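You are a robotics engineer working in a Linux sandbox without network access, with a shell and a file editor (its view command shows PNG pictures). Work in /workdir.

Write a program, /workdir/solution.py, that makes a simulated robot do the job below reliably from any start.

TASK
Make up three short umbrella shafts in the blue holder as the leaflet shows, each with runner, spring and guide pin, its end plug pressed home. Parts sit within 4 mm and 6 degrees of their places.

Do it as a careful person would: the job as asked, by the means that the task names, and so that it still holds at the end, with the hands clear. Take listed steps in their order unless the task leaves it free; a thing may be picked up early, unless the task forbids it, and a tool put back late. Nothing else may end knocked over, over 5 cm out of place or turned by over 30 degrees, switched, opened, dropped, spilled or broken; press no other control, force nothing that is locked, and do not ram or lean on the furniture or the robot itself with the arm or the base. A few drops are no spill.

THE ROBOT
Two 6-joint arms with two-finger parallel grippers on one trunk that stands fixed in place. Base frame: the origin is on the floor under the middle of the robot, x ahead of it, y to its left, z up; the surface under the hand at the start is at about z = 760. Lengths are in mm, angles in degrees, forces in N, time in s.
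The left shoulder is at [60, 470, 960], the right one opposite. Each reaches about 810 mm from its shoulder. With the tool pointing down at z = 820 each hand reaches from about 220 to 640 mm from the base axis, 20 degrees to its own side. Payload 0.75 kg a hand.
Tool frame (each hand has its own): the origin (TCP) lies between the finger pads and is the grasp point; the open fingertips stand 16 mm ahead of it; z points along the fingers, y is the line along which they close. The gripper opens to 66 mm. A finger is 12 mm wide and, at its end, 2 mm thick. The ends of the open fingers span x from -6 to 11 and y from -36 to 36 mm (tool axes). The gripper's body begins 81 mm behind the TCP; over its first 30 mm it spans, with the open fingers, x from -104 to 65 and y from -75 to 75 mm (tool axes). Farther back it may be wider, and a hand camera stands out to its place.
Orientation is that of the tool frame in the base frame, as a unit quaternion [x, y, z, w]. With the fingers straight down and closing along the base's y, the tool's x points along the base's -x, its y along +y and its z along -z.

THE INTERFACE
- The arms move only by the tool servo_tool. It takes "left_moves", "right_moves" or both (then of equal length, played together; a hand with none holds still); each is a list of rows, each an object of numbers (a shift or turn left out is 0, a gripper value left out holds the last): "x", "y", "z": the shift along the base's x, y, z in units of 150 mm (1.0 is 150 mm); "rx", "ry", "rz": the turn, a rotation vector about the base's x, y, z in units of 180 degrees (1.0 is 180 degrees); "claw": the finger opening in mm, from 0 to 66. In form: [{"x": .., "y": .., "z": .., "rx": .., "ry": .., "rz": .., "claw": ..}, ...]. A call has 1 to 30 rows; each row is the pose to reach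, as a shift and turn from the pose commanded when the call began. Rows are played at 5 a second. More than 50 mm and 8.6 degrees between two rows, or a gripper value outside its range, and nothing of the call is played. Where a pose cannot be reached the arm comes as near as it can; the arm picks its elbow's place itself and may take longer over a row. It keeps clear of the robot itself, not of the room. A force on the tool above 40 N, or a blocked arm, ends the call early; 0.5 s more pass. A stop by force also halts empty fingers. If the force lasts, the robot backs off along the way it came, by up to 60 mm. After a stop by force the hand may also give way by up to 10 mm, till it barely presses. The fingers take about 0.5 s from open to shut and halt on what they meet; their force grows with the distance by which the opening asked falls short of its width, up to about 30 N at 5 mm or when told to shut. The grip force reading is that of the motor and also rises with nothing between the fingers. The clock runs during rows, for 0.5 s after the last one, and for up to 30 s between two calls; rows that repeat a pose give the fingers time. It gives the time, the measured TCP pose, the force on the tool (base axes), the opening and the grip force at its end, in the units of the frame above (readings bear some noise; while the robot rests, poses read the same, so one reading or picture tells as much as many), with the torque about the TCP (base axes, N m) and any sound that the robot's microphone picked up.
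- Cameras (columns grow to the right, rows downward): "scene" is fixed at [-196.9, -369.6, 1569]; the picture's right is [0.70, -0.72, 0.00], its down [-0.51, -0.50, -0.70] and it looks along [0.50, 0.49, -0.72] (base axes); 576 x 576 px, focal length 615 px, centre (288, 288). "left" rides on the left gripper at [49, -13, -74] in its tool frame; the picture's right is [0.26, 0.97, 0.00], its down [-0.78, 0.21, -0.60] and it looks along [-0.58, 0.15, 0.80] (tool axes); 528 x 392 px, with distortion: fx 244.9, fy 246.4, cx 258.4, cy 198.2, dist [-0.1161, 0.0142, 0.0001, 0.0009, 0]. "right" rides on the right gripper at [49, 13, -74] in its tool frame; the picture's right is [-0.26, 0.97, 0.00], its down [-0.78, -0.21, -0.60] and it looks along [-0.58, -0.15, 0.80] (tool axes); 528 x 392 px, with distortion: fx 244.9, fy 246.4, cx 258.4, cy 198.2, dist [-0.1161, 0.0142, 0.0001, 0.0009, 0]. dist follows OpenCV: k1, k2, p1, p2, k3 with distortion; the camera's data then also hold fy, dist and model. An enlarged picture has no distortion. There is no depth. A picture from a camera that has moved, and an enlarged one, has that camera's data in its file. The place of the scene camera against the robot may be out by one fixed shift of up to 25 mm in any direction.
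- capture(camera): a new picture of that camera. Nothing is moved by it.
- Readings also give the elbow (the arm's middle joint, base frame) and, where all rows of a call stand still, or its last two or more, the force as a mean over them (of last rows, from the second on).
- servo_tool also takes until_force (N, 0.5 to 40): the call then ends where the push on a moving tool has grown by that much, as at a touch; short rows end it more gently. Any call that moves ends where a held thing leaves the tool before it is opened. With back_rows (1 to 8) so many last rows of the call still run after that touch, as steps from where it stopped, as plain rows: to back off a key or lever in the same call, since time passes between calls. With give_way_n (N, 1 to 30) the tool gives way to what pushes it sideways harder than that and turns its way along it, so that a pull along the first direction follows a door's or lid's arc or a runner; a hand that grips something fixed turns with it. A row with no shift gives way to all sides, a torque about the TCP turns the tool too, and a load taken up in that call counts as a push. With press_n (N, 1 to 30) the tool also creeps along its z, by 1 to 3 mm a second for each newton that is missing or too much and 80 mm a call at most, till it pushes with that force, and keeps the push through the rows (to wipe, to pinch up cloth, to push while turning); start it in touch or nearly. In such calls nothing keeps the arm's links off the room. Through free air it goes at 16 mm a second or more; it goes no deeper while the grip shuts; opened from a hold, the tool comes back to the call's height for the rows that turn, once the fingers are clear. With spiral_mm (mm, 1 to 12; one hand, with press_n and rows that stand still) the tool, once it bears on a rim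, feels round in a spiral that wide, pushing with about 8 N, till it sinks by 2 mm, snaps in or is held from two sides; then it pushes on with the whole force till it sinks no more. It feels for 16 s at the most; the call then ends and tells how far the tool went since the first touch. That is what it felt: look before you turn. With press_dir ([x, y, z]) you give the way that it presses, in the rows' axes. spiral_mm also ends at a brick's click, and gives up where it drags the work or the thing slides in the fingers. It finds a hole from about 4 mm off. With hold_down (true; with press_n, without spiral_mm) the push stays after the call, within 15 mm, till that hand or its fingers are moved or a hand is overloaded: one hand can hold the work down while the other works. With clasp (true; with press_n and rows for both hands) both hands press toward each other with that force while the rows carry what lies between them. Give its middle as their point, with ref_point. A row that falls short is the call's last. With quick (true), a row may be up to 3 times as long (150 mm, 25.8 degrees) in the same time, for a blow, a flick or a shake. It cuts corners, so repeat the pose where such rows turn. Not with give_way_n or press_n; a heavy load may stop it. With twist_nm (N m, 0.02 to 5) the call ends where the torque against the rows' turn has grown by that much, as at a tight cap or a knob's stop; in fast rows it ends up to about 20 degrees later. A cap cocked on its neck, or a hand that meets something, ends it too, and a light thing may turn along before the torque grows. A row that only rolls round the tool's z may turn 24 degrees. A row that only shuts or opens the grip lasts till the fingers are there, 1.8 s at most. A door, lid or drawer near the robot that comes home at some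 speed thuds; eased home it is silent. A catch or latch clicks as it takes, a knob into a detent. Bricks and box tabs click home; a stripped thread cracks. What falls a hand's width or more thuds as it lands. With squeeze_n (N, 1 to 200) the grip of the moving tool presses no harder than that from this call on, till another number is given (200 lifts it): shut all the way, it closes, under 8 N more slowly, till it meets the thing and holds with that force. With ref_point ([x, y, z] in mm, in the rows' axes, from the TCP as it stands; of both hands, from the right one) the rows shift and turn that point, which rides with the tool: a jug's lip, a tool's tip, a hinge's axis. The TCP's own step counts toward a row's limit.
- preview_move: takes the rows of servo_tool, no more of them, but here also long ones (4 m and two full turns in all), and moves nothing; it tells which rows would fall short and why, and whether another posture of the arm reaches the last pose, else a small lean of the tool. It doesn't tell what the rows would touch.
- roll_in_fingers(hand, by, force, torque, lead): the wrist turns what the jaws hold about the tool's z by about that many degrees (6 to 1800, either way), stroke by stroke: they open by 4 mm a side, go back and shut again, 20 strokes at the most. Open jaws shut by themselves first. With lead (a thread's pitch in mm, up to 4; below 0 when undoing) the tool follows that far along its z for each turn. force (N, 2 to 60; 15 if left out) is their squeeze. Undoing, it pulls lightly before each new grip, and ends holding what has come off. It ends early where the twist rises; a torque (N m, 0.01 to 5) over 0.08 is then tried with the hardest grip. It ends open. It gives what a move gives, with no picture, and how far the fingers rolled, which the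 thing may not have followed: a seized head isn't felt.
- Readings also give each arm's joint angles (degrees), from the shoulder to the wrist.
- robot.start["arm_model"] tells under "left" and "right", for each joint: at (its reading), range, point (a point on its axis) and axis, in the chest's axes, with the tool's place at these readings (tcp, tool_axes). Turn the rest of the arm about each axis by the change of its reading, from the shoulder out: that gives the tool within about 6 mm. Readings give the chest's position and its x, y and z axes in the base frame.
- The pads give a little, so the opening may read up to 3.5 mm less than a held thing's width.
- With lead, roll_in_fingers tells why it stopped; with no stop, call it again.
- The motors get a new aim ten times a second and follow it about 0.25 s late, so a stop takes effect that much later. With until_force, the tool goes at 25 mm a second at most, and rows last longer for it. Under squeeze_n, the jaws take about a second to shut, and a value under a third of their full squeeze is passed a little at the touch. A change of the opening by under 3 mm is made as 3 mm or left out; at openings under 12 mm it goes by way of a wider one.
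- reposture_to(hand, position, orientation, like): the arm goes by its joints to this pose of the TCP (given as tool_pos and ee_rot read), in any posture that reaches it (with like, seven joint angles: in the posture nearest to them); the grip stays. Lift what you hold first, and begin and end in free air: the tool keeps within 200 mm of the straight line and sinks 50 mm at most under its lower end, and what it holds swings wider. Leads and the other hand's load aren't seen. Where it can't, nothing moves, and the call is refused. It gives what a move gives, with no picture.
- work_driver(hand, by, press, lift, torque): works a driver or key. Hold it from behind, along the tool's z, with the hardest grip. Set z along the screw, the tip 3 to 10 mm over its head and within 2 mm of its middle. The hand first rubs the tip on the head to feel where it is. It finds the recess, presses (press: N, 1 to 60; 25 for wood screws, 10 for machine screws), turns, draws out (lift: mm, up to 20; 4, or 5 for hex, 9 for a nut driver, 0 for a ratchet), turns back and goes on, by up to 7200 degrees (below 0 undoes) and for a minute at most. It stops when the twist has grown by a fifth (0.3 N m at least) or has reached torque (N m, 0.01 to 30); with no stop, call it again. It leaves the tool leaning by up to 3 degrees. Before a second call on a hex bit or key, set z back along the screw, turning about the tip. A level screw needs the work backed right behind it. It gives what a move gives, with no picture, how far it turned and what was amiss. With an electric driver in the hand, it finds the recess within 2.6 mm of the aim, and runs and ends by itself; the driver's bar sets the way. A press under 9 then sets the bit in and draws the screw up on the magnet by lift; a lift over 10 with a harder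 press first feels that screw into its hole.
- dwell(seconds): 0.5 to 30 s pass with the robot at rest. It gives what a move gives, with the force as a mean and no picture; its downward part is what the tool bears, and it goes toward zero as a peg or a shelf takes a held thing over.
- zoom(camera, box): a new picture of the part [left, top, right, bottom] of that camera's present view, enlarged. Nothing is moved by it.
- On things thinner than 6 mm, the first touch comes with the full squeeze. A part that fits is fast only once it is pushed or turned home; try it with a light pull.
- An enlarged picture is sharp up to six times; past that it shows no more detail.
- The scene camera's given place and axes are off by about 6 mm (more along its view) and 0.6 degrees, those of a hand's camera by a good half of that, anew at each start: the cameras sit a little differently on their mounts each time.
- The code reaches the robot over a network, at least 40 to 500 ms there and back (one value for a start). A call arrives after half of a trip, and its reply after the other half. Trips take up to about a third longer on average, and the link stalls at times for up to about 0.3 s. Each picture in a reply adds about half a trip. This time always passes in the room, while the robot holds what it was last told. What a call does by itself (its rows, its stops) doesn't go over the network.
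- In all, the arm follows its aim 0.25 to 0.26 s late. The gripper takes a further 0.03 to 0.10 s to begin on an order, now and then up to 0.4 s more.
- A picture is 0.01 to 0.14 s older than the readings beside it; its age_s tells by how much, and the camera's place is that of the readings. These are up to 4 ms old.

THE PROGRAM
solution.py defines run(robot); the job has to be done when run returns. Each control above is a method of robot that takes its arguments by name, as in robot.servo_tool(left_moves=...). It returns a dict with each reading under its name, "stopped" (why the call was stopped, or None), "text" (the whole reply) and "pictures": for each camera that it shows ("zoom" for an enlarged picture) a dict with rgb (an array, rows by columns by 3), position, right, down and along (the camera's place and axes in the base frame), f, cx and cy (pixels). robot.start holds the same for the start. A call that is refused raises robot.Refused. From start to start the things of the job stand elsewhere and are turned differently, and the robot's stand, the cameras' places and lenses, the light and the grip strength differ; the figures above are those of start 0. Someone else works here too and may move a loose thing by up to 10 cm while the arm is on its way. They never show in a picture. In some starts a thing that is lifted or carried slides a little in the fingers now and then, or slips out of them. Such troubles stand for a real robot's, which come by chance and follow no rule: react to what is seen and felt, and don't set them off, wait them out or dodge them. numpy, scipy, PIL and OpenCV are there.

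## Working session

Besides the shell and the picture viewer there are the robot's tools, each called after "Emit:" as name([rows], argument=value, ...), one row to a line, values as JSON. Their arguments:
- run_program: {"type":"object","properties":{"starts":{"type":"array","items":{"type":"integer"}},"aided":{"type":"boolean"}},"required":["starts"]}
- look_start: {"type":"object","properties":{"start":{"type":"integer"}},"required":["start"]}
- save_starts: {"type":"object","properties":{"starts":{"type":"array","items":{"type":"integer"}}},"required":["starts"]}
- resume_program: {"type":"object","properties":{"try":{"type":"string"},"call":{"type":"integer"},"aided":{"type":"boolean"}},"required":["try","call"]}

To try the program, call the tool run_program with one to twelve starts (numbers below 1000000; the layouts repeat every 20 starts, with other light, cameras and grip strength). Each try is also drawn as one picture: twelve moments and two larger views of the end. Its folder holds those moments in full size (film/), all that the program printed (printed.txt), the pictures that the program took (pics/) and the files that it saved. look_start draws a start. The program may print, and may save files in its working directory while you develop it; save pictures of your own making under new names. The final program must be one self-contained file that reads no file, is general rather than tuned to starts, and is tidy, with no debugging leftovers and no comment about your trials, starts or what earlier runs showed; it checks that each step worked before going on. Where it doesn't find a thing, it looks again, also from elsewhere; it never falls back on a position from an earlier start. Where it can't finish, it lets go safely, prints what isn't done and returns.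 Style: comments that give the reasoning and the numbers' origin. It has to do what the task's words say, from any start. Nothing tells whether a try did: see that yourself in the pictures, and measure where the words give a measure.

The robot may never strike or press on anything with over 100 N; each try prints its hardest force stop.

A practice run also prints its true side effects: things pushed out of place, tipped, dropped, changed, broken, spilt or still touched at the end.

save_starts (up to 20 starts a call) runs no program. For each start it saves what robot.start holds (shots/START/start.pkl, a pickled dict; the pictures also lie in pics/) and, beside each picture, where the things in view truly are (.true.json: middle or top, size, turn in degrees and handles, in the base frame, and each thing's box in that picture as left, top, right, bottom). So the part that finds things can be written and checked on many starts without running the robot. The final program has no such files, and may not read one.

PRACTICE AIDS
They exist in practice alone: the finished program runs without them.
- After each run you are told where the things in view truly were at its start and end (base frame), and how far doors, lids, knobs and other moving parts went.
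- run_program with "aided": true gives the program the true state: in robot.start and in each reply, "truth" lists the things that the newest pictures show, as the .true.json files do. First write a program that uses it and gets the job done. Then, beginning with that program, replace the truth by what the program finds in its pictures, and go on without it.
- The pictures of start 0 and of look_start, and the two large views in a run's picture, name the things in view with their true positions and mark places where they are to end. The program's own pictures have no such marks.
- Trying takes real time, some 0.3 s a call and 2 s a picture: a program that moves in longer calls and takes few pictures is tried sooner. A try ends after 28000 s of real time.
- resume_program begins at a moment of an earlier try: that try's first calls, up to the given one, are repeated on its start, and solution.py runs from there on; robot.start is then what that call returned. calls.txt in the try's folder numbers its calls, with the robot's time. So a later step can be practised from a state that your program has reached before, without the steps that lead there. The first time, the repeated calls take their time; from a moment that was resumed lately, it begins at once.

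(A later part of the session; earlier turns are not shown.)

View /tmp/b.png

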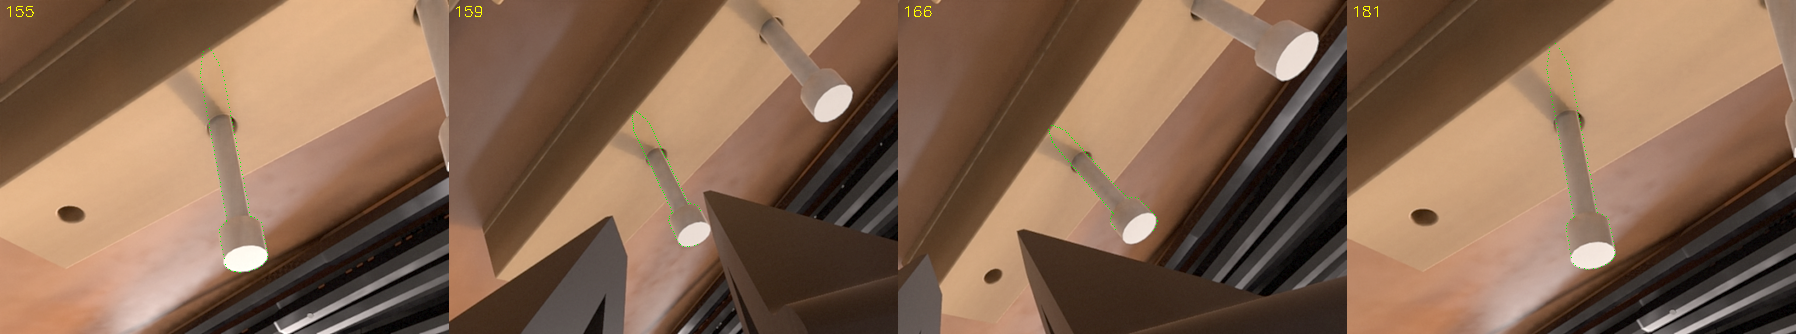

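```bash
cd /workdir/dev; cat src/30_view.py; cat src/35_fit.py
```

```text
# ---------------------------------------------------------------- pictures

def camera_pose(picture):
    axes = np.array([picture["right"], picture["down"], picture["along"]]).T
    return pose(Rotation.from_matrix(axes).as_matrix(), picture["position"])


def lens_pixels(lens, X):
    """Where camera-frame points fall in a hand camera's plain (distorted) picture."""
    v = X[..., :2] / np.maximum(X[..., 2:], 1)
    r2 = np.minimum(np.sum(v * v, -1, keepdims=True), 4)
    v = v * (1 + lens["dist"][0] * r2 + lens["dist"][1] * r2 * r2)
    return v * [lens["f"], lens["fy"]] + [lens["cx"], lens["cy"]]


def sample(image, u):
    flat = u.reshape(-1, u.shape[-2], 2).astype(np.float32)
    parts = [cv2.remap(image, flat[i:i + 30000], None, cv2.INTER_LINEAR, borderMode=cv2.BORDER_REPLICATE)
             for i in range(0, len(flat), 30000)]
    return np.concatenate(parts).reshape(u.shape[:-1] + image.shape[2:])


BLUE, DARK, BLACK, PALE, HOLE, ANY = range(6)


def warmth_of(rgb):
    return (rgb[..., 0] - rgb[..., 2]) / (rgb[..., 0] + rgb[..., 2] + 30)


def colour_classes(rgb):
    """How much (0 to 1) each pixel looks like each class. The bench and the racks
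    are warm, the holder is cold, and all parts are neutral; black parts also shine."""
    warmth, light = warmth_of(rgb), rgb.max(-1)
    neutral = ramp(warmth, 0.2, 0.1) * ramp(warmth, -0.3, -0.18)
    return np.stack([ramp(warmth, -0.1, -0.25),
                     ramp(light, 110, 60) * ramp(np.abs(warmth), 0.45, 0.3),
                     np.maximum(neutral, ramp(light, 48, 30)),
                     neutral * ramp(light, 35, 65)], -1).astype(np.float32)


class View:
    """An enlarged (hence undistorted) picture of these points by an arm's camera."""

    def __init__(self, arm, points=None):
        self.arm, self.q, self.opening = arm, arm.q, arm.opening
        self.place()
        size = np.array(arm.lens["rgb"].shape[1::-1], float)
        u = np.clip([0 * size, size] if points is None else lens_pixels(arm.lens, apply(inv(self.T), points)), 0, size)
        half = size / 2 * np.clip((np.ptp(u, axis=0) / size).max(), 1 / 6, 1)
        middle = np.clip((u.min(0) + u.max(0)) / 2, half, size - half)
        box = np.r_[middle - half, middle + half].round(1).tolist()
        self.load(arm.robot.zoom(camera=arm.side, box=box)["pictures"]["zoom"])
        LOGVIEW(self)  # DEV

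    def place(self):
        """Takes the camera's pose from the arm's present calibration."""
        self.tool = self.arm.chain.tool(self.q)
        self.T = self.tool @ self.arm.camera

    def load(self, picture):
        self.picture = picture  # DEV
        self.f, self.centre = picture["f"], np.array([picture["cx"], picture["cy"]]) - 0.5
        self.size = np.array(picture["rgb"].shape[1::-1])
        self.rgb = cv2.GaussianBlur(picture["rgb"].astype(np.float32), (0, 0), 0.8)
        self.tone = 16 * np.sqrt(self.rgb + 8)    # evens out contrast between dark and bright parts
        self.classes = colour_classes(self.rgb)

    def project(self, X):
        v = (X - self.T[:3, 3]) @ self.T[:3, :3]
        return v[..., :2] / np.maximum(v[..., 2:], 1) * self.f + self.centre

    def scale(self, point):
        """Pixels per mm at this point."""
        return self.f / max((point - self.T[:3, 3]) @ self.T[:3, 2], 1)

    def frames(self, X):
        u = self.project(X)
        return np.all((u > 3) & (u < self.size - 4), -1)

    def shows(self, X):
        """Which points are in the picture and not behind the hand's own fingers."""
        local = (X - self.tool[:3, 3]) @ self.tool[:3, :3]
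        return self.frames(X) & ~behind_fingers(local, self.arm.camera[:3, 3], self.opening)


# ------------------------------------------------------------ edge fitting

def coil_picture(view, T):
    """A picture in which a spring lying roughly as T looks solid: along its axis,
    the difference between the lightest and the darkest of each turn."""
    X = apply(T, vec(0, 0, np.arange(0, SPRING.length, COIL_PITCH)))
    turns = np.diff(view.project(X), axis=0) * view.frames(X)[1:, None]
    half = np.rint(0.65 * turns[norm(turns).argmax()]).astype(int)
    size = np.abs(half).max()
    stroke = cv2.line(np.zeros((2 * size + 1,) * 2, np.uint8), (size - half).tolist(), (size + half).tolist(), 1)
    ripple = cv2.morphologyEx(view.tone, cv2.MORPH_CLOSE, stroke) - cv2.morphologyEx(view.tone, cv2.MORPH_OPEN, stroke)
    return 90 * ripple / (ripple + 40), ramp(ripple.max(-1), 8, 25)


def edge_look(inner, outer, colour):
    """How much (0 to 1) two colours look like the inside and the outside of an edge of this class."""
    # Light off the bench tints the parts' sides, but they stay colder or darker than it is.
    colder = ramp(warmth_of(outer) - warmth_of(inner), 0.04, 0.12) * ramp(warmth_of(inner), 0.24, 0.17)
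    darker = ramp(inner.max(-1) / (outer.max(-1) + 1), 0.8, 0.55) * ramp(inner.max(-1), 80, 55)
    signs = np.dstack([colour_classes(inner) * (1 - 0.5 * colour_classes(outer)), colder, darker, np.ones_like(darker)])
    trust = np.c_[np.eye(6, 4), [[0, 0, 0], [0, 1, 0], [0.8, 0.6, 0], [0.8, 0, 0], [0, 1, 0], [0, 0, 0.8]]]
    return (signs * trust[colour, None]).max(-1)


def edge_profiles(shape, T, view, reach, others):
    """Looks across each visible edge of a shape at T, `reach` mm to both sides.

    Returns how each edge point would move (in search steps) as T is nudged, how
    much the picture looks like that edge at each step, and a step's length in pixels.
    """
    eye = view.T[:3, 3]
    X, tangent, outward, colour = shape.edges(apply(inv(T), [eye])[0])
    X, tangent, outward = apply(T, X), tangent @ T[:3, :3].T, outward @ T[:3, :3].T
    keep = view.shows(X)
    for other in others:
        if other is not view.arm:
            keep &= ~other.hides(X, eye)
    if keep.sum() < 5:
        return np.zeros((0, 6)), np.zeros((0, 2 * STEPS + 1)), np.zeros(0)
    X, tangent, outward, colour = X[keep], tangent[keep], outward[keep], colour[keep]
    u = view.project(X)
    along = unit(view.project(X + 0.01 * tangent) - u)
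    across = along[:, ::-1] * [-1, 1]
    across *= np.sign(np.sum(across * (view.project(X + 0.01 * outward) - u), 1) + 1e-12)[:, None]
    pull = np.stack([np.sum((view.project(X + 0.01 * e) - u) * across, 1) / 0.01 for e in np.eye(3)], 1)
    step = np.maximum(reach * norm(pull), 3) / STEPS
    line = u[:, None] + np.arange(-STEPS, STEPS + 1)[:, None] * (across * step[:, None])[:, None]
    half = (across * np.maximum(step, 1.1)[:, None])[:, None]
    tone, coils = coil_picture(view, T) if shape is SPRING else (view.tone, None)
    change = sum(sample(tone, line + k * along[:, None] + half)
                 - sample(tone, line + k * along[:, None] - half) for k in (-2, 0, 2)) / 3
    contrast = np.maximum(norm(change) - 4, 0)    # 4 is the cameras' grain
    inner, outer = (sample(view.rgb if coils is None else coils, line + k * half) for k in (-2, 2))
    look = edge_look(inner, outer, colour) if coils is None else inner * (1 - 0.5 * outer)
    score = contrast / (contrast + 14) * (0.15 + 0.85 * cv2.dilate(look, np.ones((1, 5), np.uint8)))
    return np.c_[pull, np.cross(X - T[:3, 3], pull)] / step[:, None], score, step


STEPS = 12


class Fit(collections.namedtuple("Fit", "T info hits shifts")):
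    """A pose and its information matrix. For each view: how well each
    visible edge point agrees, and how far off that view has the shape."""

    @property
    def share(self):
        hits = np.concatenate(self.hits)
        return hits.sum() / max(len(hits), 30)

    @property
    def least_share(self):
        """A wrong pose often suits one view, but hardly ever two. A view that shows next to nothing is left out."""
        return min((hits.mean() for hits in self.hits if len(hits) >= 25), default=0.0)

    @property
    def support(self):
        """Unlike the share, this does not favour a pose that hides its edges."""
        return np.sum(np.concatenate(self.hits) - 0.3)


def fit_shape(shape, T, spread, views, others=(), reaches=(4, 2, 1, 0.6)):
    """Fits a shape's pose to its edges in these views, starting from T.

    `spread` is the expected error of T (mm and radians, as in nudged). As the calibration is
    good to about 0.7 mm, each of several views may have the shape shifted by that much.
    """
    start, size = T, 6 + 3 * len(views)
    spread = np.r_[spread, np.full(size - 6, 0.7 if len(views) > 1 else 1e-3)]
    prior, shifts = np.diag(spread ** -2.0), np.zeros((len(views), 3))
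    for reach in reaches:
        profiles = [edge_profiles(shape, shifted(T, d), view, reach, others) for view, d in zip(views, shifts)]
        counts = [len(profile[0]) for profile in profiles]
        if sum(counts) < 12:
            return Fit(start, prior[:6, :6], [np.zeros(1)] * max(len(views), 1), 0 * shifts)
        J, score, step = map(np.concatenate, zip(*profiles))
        J = np.c_[J, block_diag(*(profile[0][:, :3] for profile in profiles))]
        rows, offset, x = np.arange(len(J)), np.r_[gap(T, start), shifts.ravel()], np.zeros(size)
        if reach > 1.5:
            # Far out, the nearest edge is often a wrong one: try many poses and keep the best.
            cover = np.linalg.inv(prior + J.T @ J / len(J) / (0.4 * STEPS) ** 2)
            for width in (2.0, 1.2, 0.7):
                trials = x + RNG.standard_normal((500, size)) @ np.linalg.cholesky(cover).T * width / 2
                soft = cv2.GaussianBlur(np.pad(score, ((0, 0), (1, 1))), (13, 1), width)
                soft[:, [0, -1]] = 0
                at = np.clip(np.rint(trials @ J.T).astype(int) + STEPS + 1, 0, 2 * STEPS + 2)
                merit = soft[rows, at].mean(1) - 0.002 * np.sum(((offset + trials) / spread) ** 2, 1)
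                x = trials[np.argsort(-merit)[:6]].mean(0)
        left, mid, right = score[:, :-2], score[:, 1:-1], score[:, 2:]
        peak = np.where((mid >= left) & (mid > right), mid, 0)
        where = np.arange(1 - STEPS, STEPS) + np.clip(
            0.5 * (left - right) / np.minimum(left - 2 * mid + right, -1e-9), -0.5, 0.5)
        noise = np.maximum(0.6 / step, 0.7)    # in steps
        for _ in range(6):
            miss = where - (J @ x)[:, None]
            pick = np.argmax(peak / (1 + (miss / (4 * noise[:, None])) ** 2), 1)
            miss, strength = miss[rows, pick], ramp(peak[rows, pick], 0.08, 0.45)
            weight = strength / (1 + (miss / noise) ** 2) / noise ** 2
            # Neighbouring points share their errors, so each counts for a fifth.
            info = J.T @ (J * weight[:, None]) / 5
            x = x + np.linalg.solve(info + prior, J.T @ (weight * miss) / 5 - prior @ (offset + x))
        T, shifts = nudged(T, x[:6]), shifts + x[6:].reshape(-1, 3)
    hits = np.split(strength * (np.abs(miss) < 2 * noise), np.cumsum(counts)[:-1])
    return Fit(T, (info + prior)[:6, :6], hits, shifts)
```

```bash
cd /workdir/dev; cat src/60_handle.py
```

```text
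# ---------------------------------------------------------------- handling

def surroundings(thing, margin, low=0.0, high=None):
    """The corners of a box round a stretch of a part's axis."""
    high = thing.shape.length if high is None else high
    reach = thing.shape.radius + margin
    return apply(thing.T, vec(*grid([-reach, reach], [-reach, reach], [low - margin, high + margin])))


def plainly_seen(shape, fit):
    """A rightly placed outline is borne out along more than half of its length; a spring has none of its own."""
    return fit.least_share > (0.28 if shape is SPRING else 0.38)


def fit_widely(part, sideways, views, others, more_starts=()):
    """Fits a part that may be a centimetre or two off, along its axis or in these directions."""
    slides = range(-18, 19, 6) if part.shape.length > 100 else range(-8, 9, 4)
    fit = fit_part(part.shape, [part.T], views, others, slides)
    if fit.least_share > 0.72:
        return fit
    starts = [shifted(part.T, way * s) for way in sideways for s in (-14, -7, 7, 14)]
    fits = [fit, fit_part(part.shape, starts, views, others, slides)]
    fits += [fit_part(part.shape, [T], views, others) for T in more_starts]
    return max(fits, key=lambda fit: fit.support)


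def look_from_two_sides(arm, thing, elevation, subject):
    """Two close views by this arm, or else by the other; none if neither gets there."""
    views, axis = [], apply(thing.T, vec(0, 0, np.linspace(0, thing.shape.length, 8)))
    for hand in (arm, arm.other):
        with contextlib.suppress(NoWay):
            hand.other.park()
            while len(views) < 2:
                hand.face(axis, (150, 230), elevation, [view.T for view in views], subject)
                views.append(View(hand, surroundings(thing, 14)))
            return views
    return []


def locate(arm, part):
    """Measures a loose part at close range; False if it is not there."""
    views, others = look_from_two_sides(arm, part, (42, 85), [part]), arm.obstacles([part])
    # From afar, a stubby part's direction can be mistaken altogether.
    ways = part.shape.centred(facing(*np.radians([[0, 45, 90, 135, 0], [0, 0, 0, 0, 90]])), part.middle)
    fit = fit_widely(part, part.T[:3, :2].T, views, others, ways if part.shape in STUBBY_PARTS else ())
    LOGFIT('locate', part, views, fit, others)  # DEV
    part.T = levelled(fit.T)
    part.T = shifted(part.T, -UP * min(part.skin()[:, 2].min(), 0))    # its shadow can draw the outline into the bench
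    return plainly_seen(part.shape, fit) and stands_apart(part, others)


def pick(plan):
    """Takes a part up as planned."""
    _, arm, part, T, opening, width = plan
    arm.other.park()
    arm.go([arm.chain.joints(shifted(T, LIFT * UP))], claw=opening)
    # A last look takes out the arm's error in this posture, and shows whether the part has been moved meanwhile.
    view, spread = View(arm, surroundings(part, 8)), [1, 1, 0.5] + [0.5 / part.shape.length] * 3
    fit = fit_shape(part.shape, part.T, spread, [view], arm.obstacles([part]), (3, 1.5, 0.8))
    LOGFIT('last', part, [view], fit, arm.obstacles([part]))  # DEV
    if not plainly_seen(part.shape, fit):
        raise Trouble(f"the {part.shape.name} is no longer where it was")
    T, part.T = fit.T @ inv(part.T) @ T, fit.T
    arm.glide(shifted(T, 8 * UP))
    arm.glide(T, step=3, touching=True)
    arm.settle(T, PAD, np.r_[1.3, 1.3, 1.3, [3 * DEG] * 3], tries=5)
    arm.grip(0)
    hold = inv(arm.T) @ part.T
    LOG(kind='grasp', name=part.shape.name, off=gap(arm.T, T), opening=arm.opening, hold=hold)  # DEV
    if hold[0, 2] > 0 and part.shape is SPRING:
        hold = hold @ end_for_end(SPRING)
    if abs(hold[1, 2]) < 0.7:    # the pads draw the part into the plane between them, unless they hold its ends
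        hold = pose(rot(swing(hold[:3, 2], hold[:3, 2] * [1, 0, 1])) @ hold[:3, :3], hold[:3, 3] * [1, 0, 1])
    arm.held, arm.hold, arm.picked = part, hold, plan._replace(T=T)
    if not -5 < arm.opening - width < 2:    # the pads give by up to 3.5 mm
        let_go(arm, opening, UP * LIFT)
        raise Trouble(f"the fingers did not close on the {part.shape.name}")
    carry(arm, shifted(arm.T, LIFT * UP))


def gripping(arm):
    return arm.opening > arm.picked.width / 4


def check_grip(arm):
    if not gripping(arm):
        raise Slipped(f"the {arm.held.shape.name} slipped out of the fingers")


def carry(arm, T, step=5.0, touching=False):
    check_grip(arm)
    arrived = arm.glide(T, step, touching)
    check_grip(arm)
    if not arrived:
        raise Trouble(f"the {arm.side} arm was stopped with the {arm.held.shape.name}")


def let_go(arm, opening, away):
    arm.held.T = levelled(arm.T @ arm.hold)
    arm.held = None
    arm.grip(opening)
    arm.glide(shifted(arm.T, away), touching=True)


def set_down(arm, taker, obstacles):
    """Lays the held part out for the taker, or else puts it back where it came from."""
    plans = sorted((laying(arm, arm.held, arm.hold, taker, obstacles) for _ in range(8)), key=lambda plan: plan.cost)
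    for plan in [plan for plan in plans[:3] if np.isfinite(plan.cost)] + [arm.picked]:
        with contextlib.suppress(NoWay):
            arm.go([arm.chain.joints(shifted(plan.T, LIFT * UP))])
            carry(arm, shifted(plan.T, 7 * UP))
            carry(arm, shifted(plan.T, -1.5 * UP), step=2, touching=True)    # a little too far, so that it touches
            let_go(arm, plan.opening, UP * LIFT)
            return
    raise Trouble(f"no place to set the {arm.held.shape.name} down")


def lower_and_let_go(arm):
    """The last resort for a held part: straight down while there is room."""
    way, top = arm.line_to(shifted(arm.T, -UP * arm.T[2, 3]), 3), arm.T
    room = arm.room(way, arm.cloud(), arm.other.skin(arm.other.q)).min(1)
    free = (room > min(room[0] - 1, 0)) & (joint_room(way) > -JOINT_LEEWAY)
    arm.follow([arm.q, *way[:free.argmin()]], touching=True)
    let_go(arm, arm.picked.opening, gap(top, arm.T)[:3])


class Fitting:
    """Leads a held part into a socket, or into or over a standing shaft.

    There is about 1 mm of play, no more than a single move scatters. So both hands' cameras
    measure part and mouth together, the hand hovers until its readings have them in line,
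    and it then tries a short, light poke, again and again if need be.
    """
    HOVER, POKE = 3.0, 6.0
    TOLERANCE = np.r_[0.45, 0.45, 1.8, 1.6 * DEG, 1.6 * DEG, 10 * DEG]
    # From these depths on a part slides down by itself. Before, the shaft's rim can catch
    # inside the runner's flange (23.7 mm), and the pin's tip on the spring's end (18 mm).
    FREE_FROM = {SHAFT: 10, RUNNER: 27, SPRING: 20, PIN: 22}

    def __init__(self, arm, socket, shaft):
        self.arm, self.part, self.shape = arm, arm.held, arm.held.shape
        self.target = Thing(SHAFT_TOP, shaft.T) if shaft else Thing(HOLDER, np.eye(4))
        self.seat = pose(np.eye(3), SHAFT.length * UP if shaft else socket + SOCKET_TOP * UP)
        self.subject = [thing for thing in arm.things if thing.shape is HOLDER or thing in (shaft, self.part)]
        self.neighbours = [thing for thing in arm.obstacles(self.subject) if thing.shape in (SHAFT, RUNNER)]
        self.plan = self.released = None
        self.entered = self.snapped = False
        self.posts, self.misses = [], []    # where the other camera has been, and where pokes have come down in vain

    @property
    def mouth(self):
        return self.target.T @ self.seat

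    def round_mouth(self, reach, low, high):
        return apply(self.mouth, vec(*grid([-reach, reach], [-reach, reach], [low, high])))

    def offset(self):
        """Where the part's axis passes the mouth, and how far its lower end is above it."""
        T = inv(self.mouth) @ self.arm.T @ self.arm.hold
        return T[:2, 3] - T[:2, 2] * min(T[2, 3], 0), T[2, 3]

    @property
    def height(self):
        return self.offset()[1]

    def lined_up(self, height, aside=(0, 0)):
        """The nearest tool pose that has the part along the mouth's axis, so far above it."""
        T = (self.arm.T if self.arm.held else self.released) @ self.arm.hold
        upright = rot(swing(T[:3, 2], self.mouth[:3, 2])) @ T[:3, :3]
        return pose(upright, apply(self.mouth, [[*aside, height]])[0]) @ inv(self.arm.hold)

    def rise_to(self, height):
        if self.height < height - 2.5:
            carry(self.arm, shifted(self.arm.T, UP * (height - self.height)), touching=True)

    def retreat(self):
        return 10 * UP - 26 * unit(self.plan.T[:3, 2] * [1, 1, 0])

    def approach(self):
        """Brings the part over the mouth. The other hand looks on from the side, clear of where this one will go."""
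        arm = self.arm
        arm.other.park()
        self.plan = placing(arm, self.part, arm.hold, self.mouth[:3, 3], arm.things)
        if np.isinf(self.plan.cost):
            raise Trouble(f"the {self.shape.name} cannot be fitted as it is held")
        arm.go([arm.chain.joints(shifted(self.plan.T, APPROACH * UP))])
        check_grip(arm)
        self.part.T, down = arm.T @ arm.hold, -UP * lead_depth(self.shape, arm.hold)
        arm.intended = list(arm.chain.joints(shifted(self.plan.T, np.array([0 * UP, down, down + self.retreat()]))))
        try:
            arm.other.face(self.mouth[:3, 3] + vec(0, 0, [1, 6, 12, 20]), (120, 220), (16, 42),
                           [arm.T @ arm.camera], self.subject, self.posts)
        finally:
            arm.intended = []
        self.posts.append(arm.other.T @ arm.other.camera)

    def measure(self, doubt, widely=False):
        """Fits the mouth and the part to a picture by each hand; their poses may be off by so many mm.
        Tells how far off the part was, or infinity unless both pictures show both."""
        arm, part, target = self.arm, self.part, self.target
        part.T = arm.T @ arm.hold
        around = np.vstack([surroundings(part, 18 if widely else 3 + 2 * doubt, 0, min(self.shape.length, 50)),
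                            self.round_mouth(18, -32 if self.shape is RUNNER else -20, 0)])
        views, others = [View(hand, around) for hand in (arm, arm.other)], [arm] + self.neighbours
        reaches = [reach for reach in (7, 4) if reach < 2.5 * doubt] + [2, 1, 0.6]
        # The holder is screwed down; a shaft rocks about its foot, and may be turned any way.
        spread = [1e-3] * 3 + [1e-5] * 3 if target.shape is HOLDER else [0.3] * 3 + [0.004 * doubt] * 2 + [0.2]
        spins = np.radians([0] if target.shape is HOLDER else [0, 15, -15])
        mouth = max((fit_shape(target.shape, T, spread, views, others + [part], reaches[-4:])
                     for T in target.T @ spun(spins)), key=lambda fit: fit.support)
        LOGFIT('target', target, views, mouth, others + [part])  # DEV
        for view, shift in zip(views, mouth.shifts):
            view.T = shifted(view.T, -shift)
        others.append(Thing(target.shape, mouth.T))
        if widely:    # it may have slid between the pads
            held = fit_widely(part, [np.cross(arm.T[:3, 1], part.T[:3, 2])], views, others)
        else:
            lean = doubt / (GRIPS[self.shape].high + 10)
            held = fit_shape(self.shape, part.T, [doubt] * 3 + [lean, lean, 0.01], views, others, reaches)
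        LOGFIT('held', part, views, held, others)  # DEV
        moved = gap(held.T, part.T)
        before = self.mouth  # DEV
        if min(mouth.least_share, held.least_share) < 0.24:
            SAY('   v%d' % views[0].id, SHARES(mouth), SHARES(held), 'UNSURE')  # DEV
            return np.inf
        target.T, part.T, arm.hold = mouth.T, held.T, inv(arm.T) @ held.T
        SAY('   v%d' % views[0].id, SHARES(mouth), SHARES(held), 'moved', moved[:3], moved[3:5] / DEG, 'mouth', (self.mouth - before)[:2, 3], 'off', *self.offset())  # DEV
        return norm(moved[:3])

    def take_aim(self):
        """Measures until two looks agree; tells whether they did."""
        hold, surprise = self.arm.hold, self.measure(4, widely=True)
        if np.isinf(surprise) or self.part.T[2, 2] < np.cos(9 * DEG):
            return False    # seen badly from here, or held so askew that the approach must be planned anew
        for _ in range(3):
            # One look can be misled by the background, so the part stays as high as that look may be wrong by.
            carry(self.arm, self.lined_up(np.clip(surprise, 2 * self.HOVER, APPROACH)))
            surprise = self.measure(2.5)
            if surprise < 1.5:
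                return True
        self.arm.hold = hold
        return False

    def poke(self, level):
        """One try at getting the part's lower end past this height; tells whether it worked."""
        arm, tip, at_rest = self.arm, self.arm.hold[:3, 3], self.target.T
        # Aim away from where earlier pokes came down in vain, and vary the aim more and more.
        aim = RNG.normal(0, min(0.1 * len(self.misses), 0.6), 2) - 0.8 * sum(self.misses) / (len(self.misses) + 1)
        self.rise_to(level + self.HOVER + 1)
        arm.settle(self.lined_up(level + self.HOVER, aim), tip, self.TOLERANCE, touching=level < 0)
        SAY('   settled', *self.offset(), 'aim', aim)  # DEV
        check_grip(arm)
        _, step = arm.best_step(self.lined_up(level - self.POKE, aim), tip, self.TOLERANCE * [1, 1, 0.5, 1, 1, 1])
        arm.follow([arm.q + step], touching=True)
        SAY('   poked', *self.offset())  # DEV
        check_grip(arm)
        # The part may have been pushed up between the pads; one that stands in the mouth cannot go far aside.
        seen = self.entered or self.measure(1.5) < 1.5 or np.isfinite(self.measure(4))
        aside, height = self.offset()
        self.target.T = at_rest    # a shaft that is pushed aside rights itself again
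        chamfers = 4 if self.shape is SHAFT else 2.5    # so deep a part gets without having found the bore
        if seen and height < level - chamfers and norm(aside) < 3:
            self.misses = []
            return True
        self.misses.append(aside / max(norm(aside), 1))
        return False

    def slides_in(self):
        """Tells whether the part goes on freely to where it can no longer fall out."""
        if self.shape is PLUG:
            return True
        carry(self.arm, self.lined_up(-15), step=3, touching=True)
        SAY('   slid', *self.offset(), self.arm.force)  # DEV
        return self.height < -10.5

    def enter(self):
        """A part that wedges also turns between the pads, so it is drawn out and measured anew."""
        for _ in range(8):
            self.approach()
            if self.take_aim() and any(self.poke(0) for _ in range(7)) and self.slides_in():
                self.entered = True
                return
            self.rise_to(APPROACH)
        raise Trouble(f"the {self.shape.name} does not go in")

    def lead(self):
        """Goes down in short stages, as the soft arm presses with about 1 N for each mm that it is held up."""
        depth, free = lead_depth(self.shape, self.arm.hold), self.FREE_FROM[self.shape]
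        for _ in range(16):
            goal = max(self.height - 15 if self.height < -free else -free - 5, -depth)
            carry(self.arm, self.lined_up(goal), step=3, touching=True)
            SAY('   led', *self.offset(), self.arm.force)  # DEV
            level = self.height
            if level < goal + 4.5:
                if level < 4.5 - depth:
                    return
            elif level < -free or not any(self.poke(level) for _ in range(20)):
                break
        carry(self.arm, self.lined_up(self.height + 1), touching=True)    # it binds; once let go it finds its own way

    def press(self):
        """Pushes the plug straight down, harder and harder, until it snaps home."""
        arm = self.arm
        arm.heard = ""
        # Friction in the joints takes a third of what is asked; push fits need up to 25 N.
        for force in range(5, 55, 5):
            check_grip(arm)
            q = arm.chain.joints(self.lined_up(self.height))
            pushed = arm.follow(np.linspace(arm.q, q + arm.yielding(q, -force * UP), 5)[1:], touching=True)
            SAY('   push', force, *self.offset(), arm.force, arm.opening, arm.heard)  # DEV
            slides = self.height < -14    # between the pads, as home is at -8.7
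            if self.snapped or slides or not pushed or arm.force[2] > 30:
                break
            self.snapped = "snap" in arm.heard    # one more push then seats it fully
        self.snapped = "snap" in arm.heard
        arm.glide(self.lined_up(self.height), touching=True)

    def sighted(self, views):
        """How far above the mouth these views have the lower end of the released part, if they show it on the axis."""
        home = -GRIPS[self.shape].depth
        heights = {SPRING: [-105, -50, -15], PIN: [-45, -17]}.get(self.shape, np.arange(home, 0, 6))
        fits = [fit_shape(self.shape, self.lined_up(height) @ self.arm.hold, [1.5, 1.5, 2, 0.02, 0.02, 0.01], views,
                          [self.arm, self.target] + self.neighbours, (4, 2, 1, 0.6)) for height in heights]
        best = max(fits, key=lambda fit: fit.support)
        height = (inv(self.mouth) @ best.T)[2, 3]
        LOGFIT('rest', self.part, views, best, [self.arm, self.target] + self.neighbours)  # DEV
        SAY('   rest v%d' % (views[0].id if views else -1), SHARES(best), '%.2f' % best.share, best.support, height)  # DEV
        # The shaft's bright rim alone accounts for half the outline of a pin's head.
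        return height if best.share > (0.62 if self.shape is PIN else 0.45) else None

    def resting_height(self):
        arm = self.arm
        around = self.round_mouth(22, -115, 0) if self.shape is RUNNER else self.round_mouth(22, -20, 40)
        height = self.sighted([View(hand, around) for hand in (arm, arm.other)])
        if height is None and self.shape not in INNER_PARTS:
            at_home = Thing(self.shape, shifted(self.mouth, -UP * GRIPS[self.shape].depth))
            with contextlib.suppress(NoWay):
                height = self.sighted(look_from_two_sides(arm, at_home, (15, 50), self.subject))
        return height

    def take_again(self, height):
        """Grips a part that has stayed at this height."""
        arm = self.arm
        T = self.lined_up(max(height, -lead_depth(self.shape, arm.hold)))
        arm.go([arm.chain.joints(shifted(T, self.retreat()))])
        arm.glide(T, step=3, touching=True)
        arm.settle(T, PAD, np.r_[1, 1, 1, [3 * DEG] * 3], tries=6)
        arm.grip(0)
        arm.held, arm.hold = self.part, inv(arm.T) @ self.lined_up(height) @ arm.hold

    def carry_out(self):
        """Tells whether the part is surely at home: an inner part that is lost over the mouth may or may not be."""
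        try:
            self.enter()
        except Slipped:
            if self.height > APPROACH + 10 or norm(self.offset()[0]) > 10:
                raise
        height = None
        for _ in range(5):
            with contextlib.suppress(Trouble):    # a look will tell what has come of it
                if height is not None:
                    self.take_again(height)
                    self.poke(height)
                self.press() if self.shape is PLUG else self.lead()
            if self.arm.held:
                self.released = self.arm.T
                let_go(self.arm, self.plan.opening, self.retreat())
            height = self.resting_height()
            if height is None:
                return self.entered and self.shape in INNER_PARTS
            self.entered = True
            # A plug that only sits in the shaft stands 1.3 mm higher than one that is home.
            if height + GRIPS[self.shape].depth < (0.5 if self.shape is PLUG and not self.snapped else 4):
                return True
        raise Hopeless(f"the {self.shape.name} does not go home")
```

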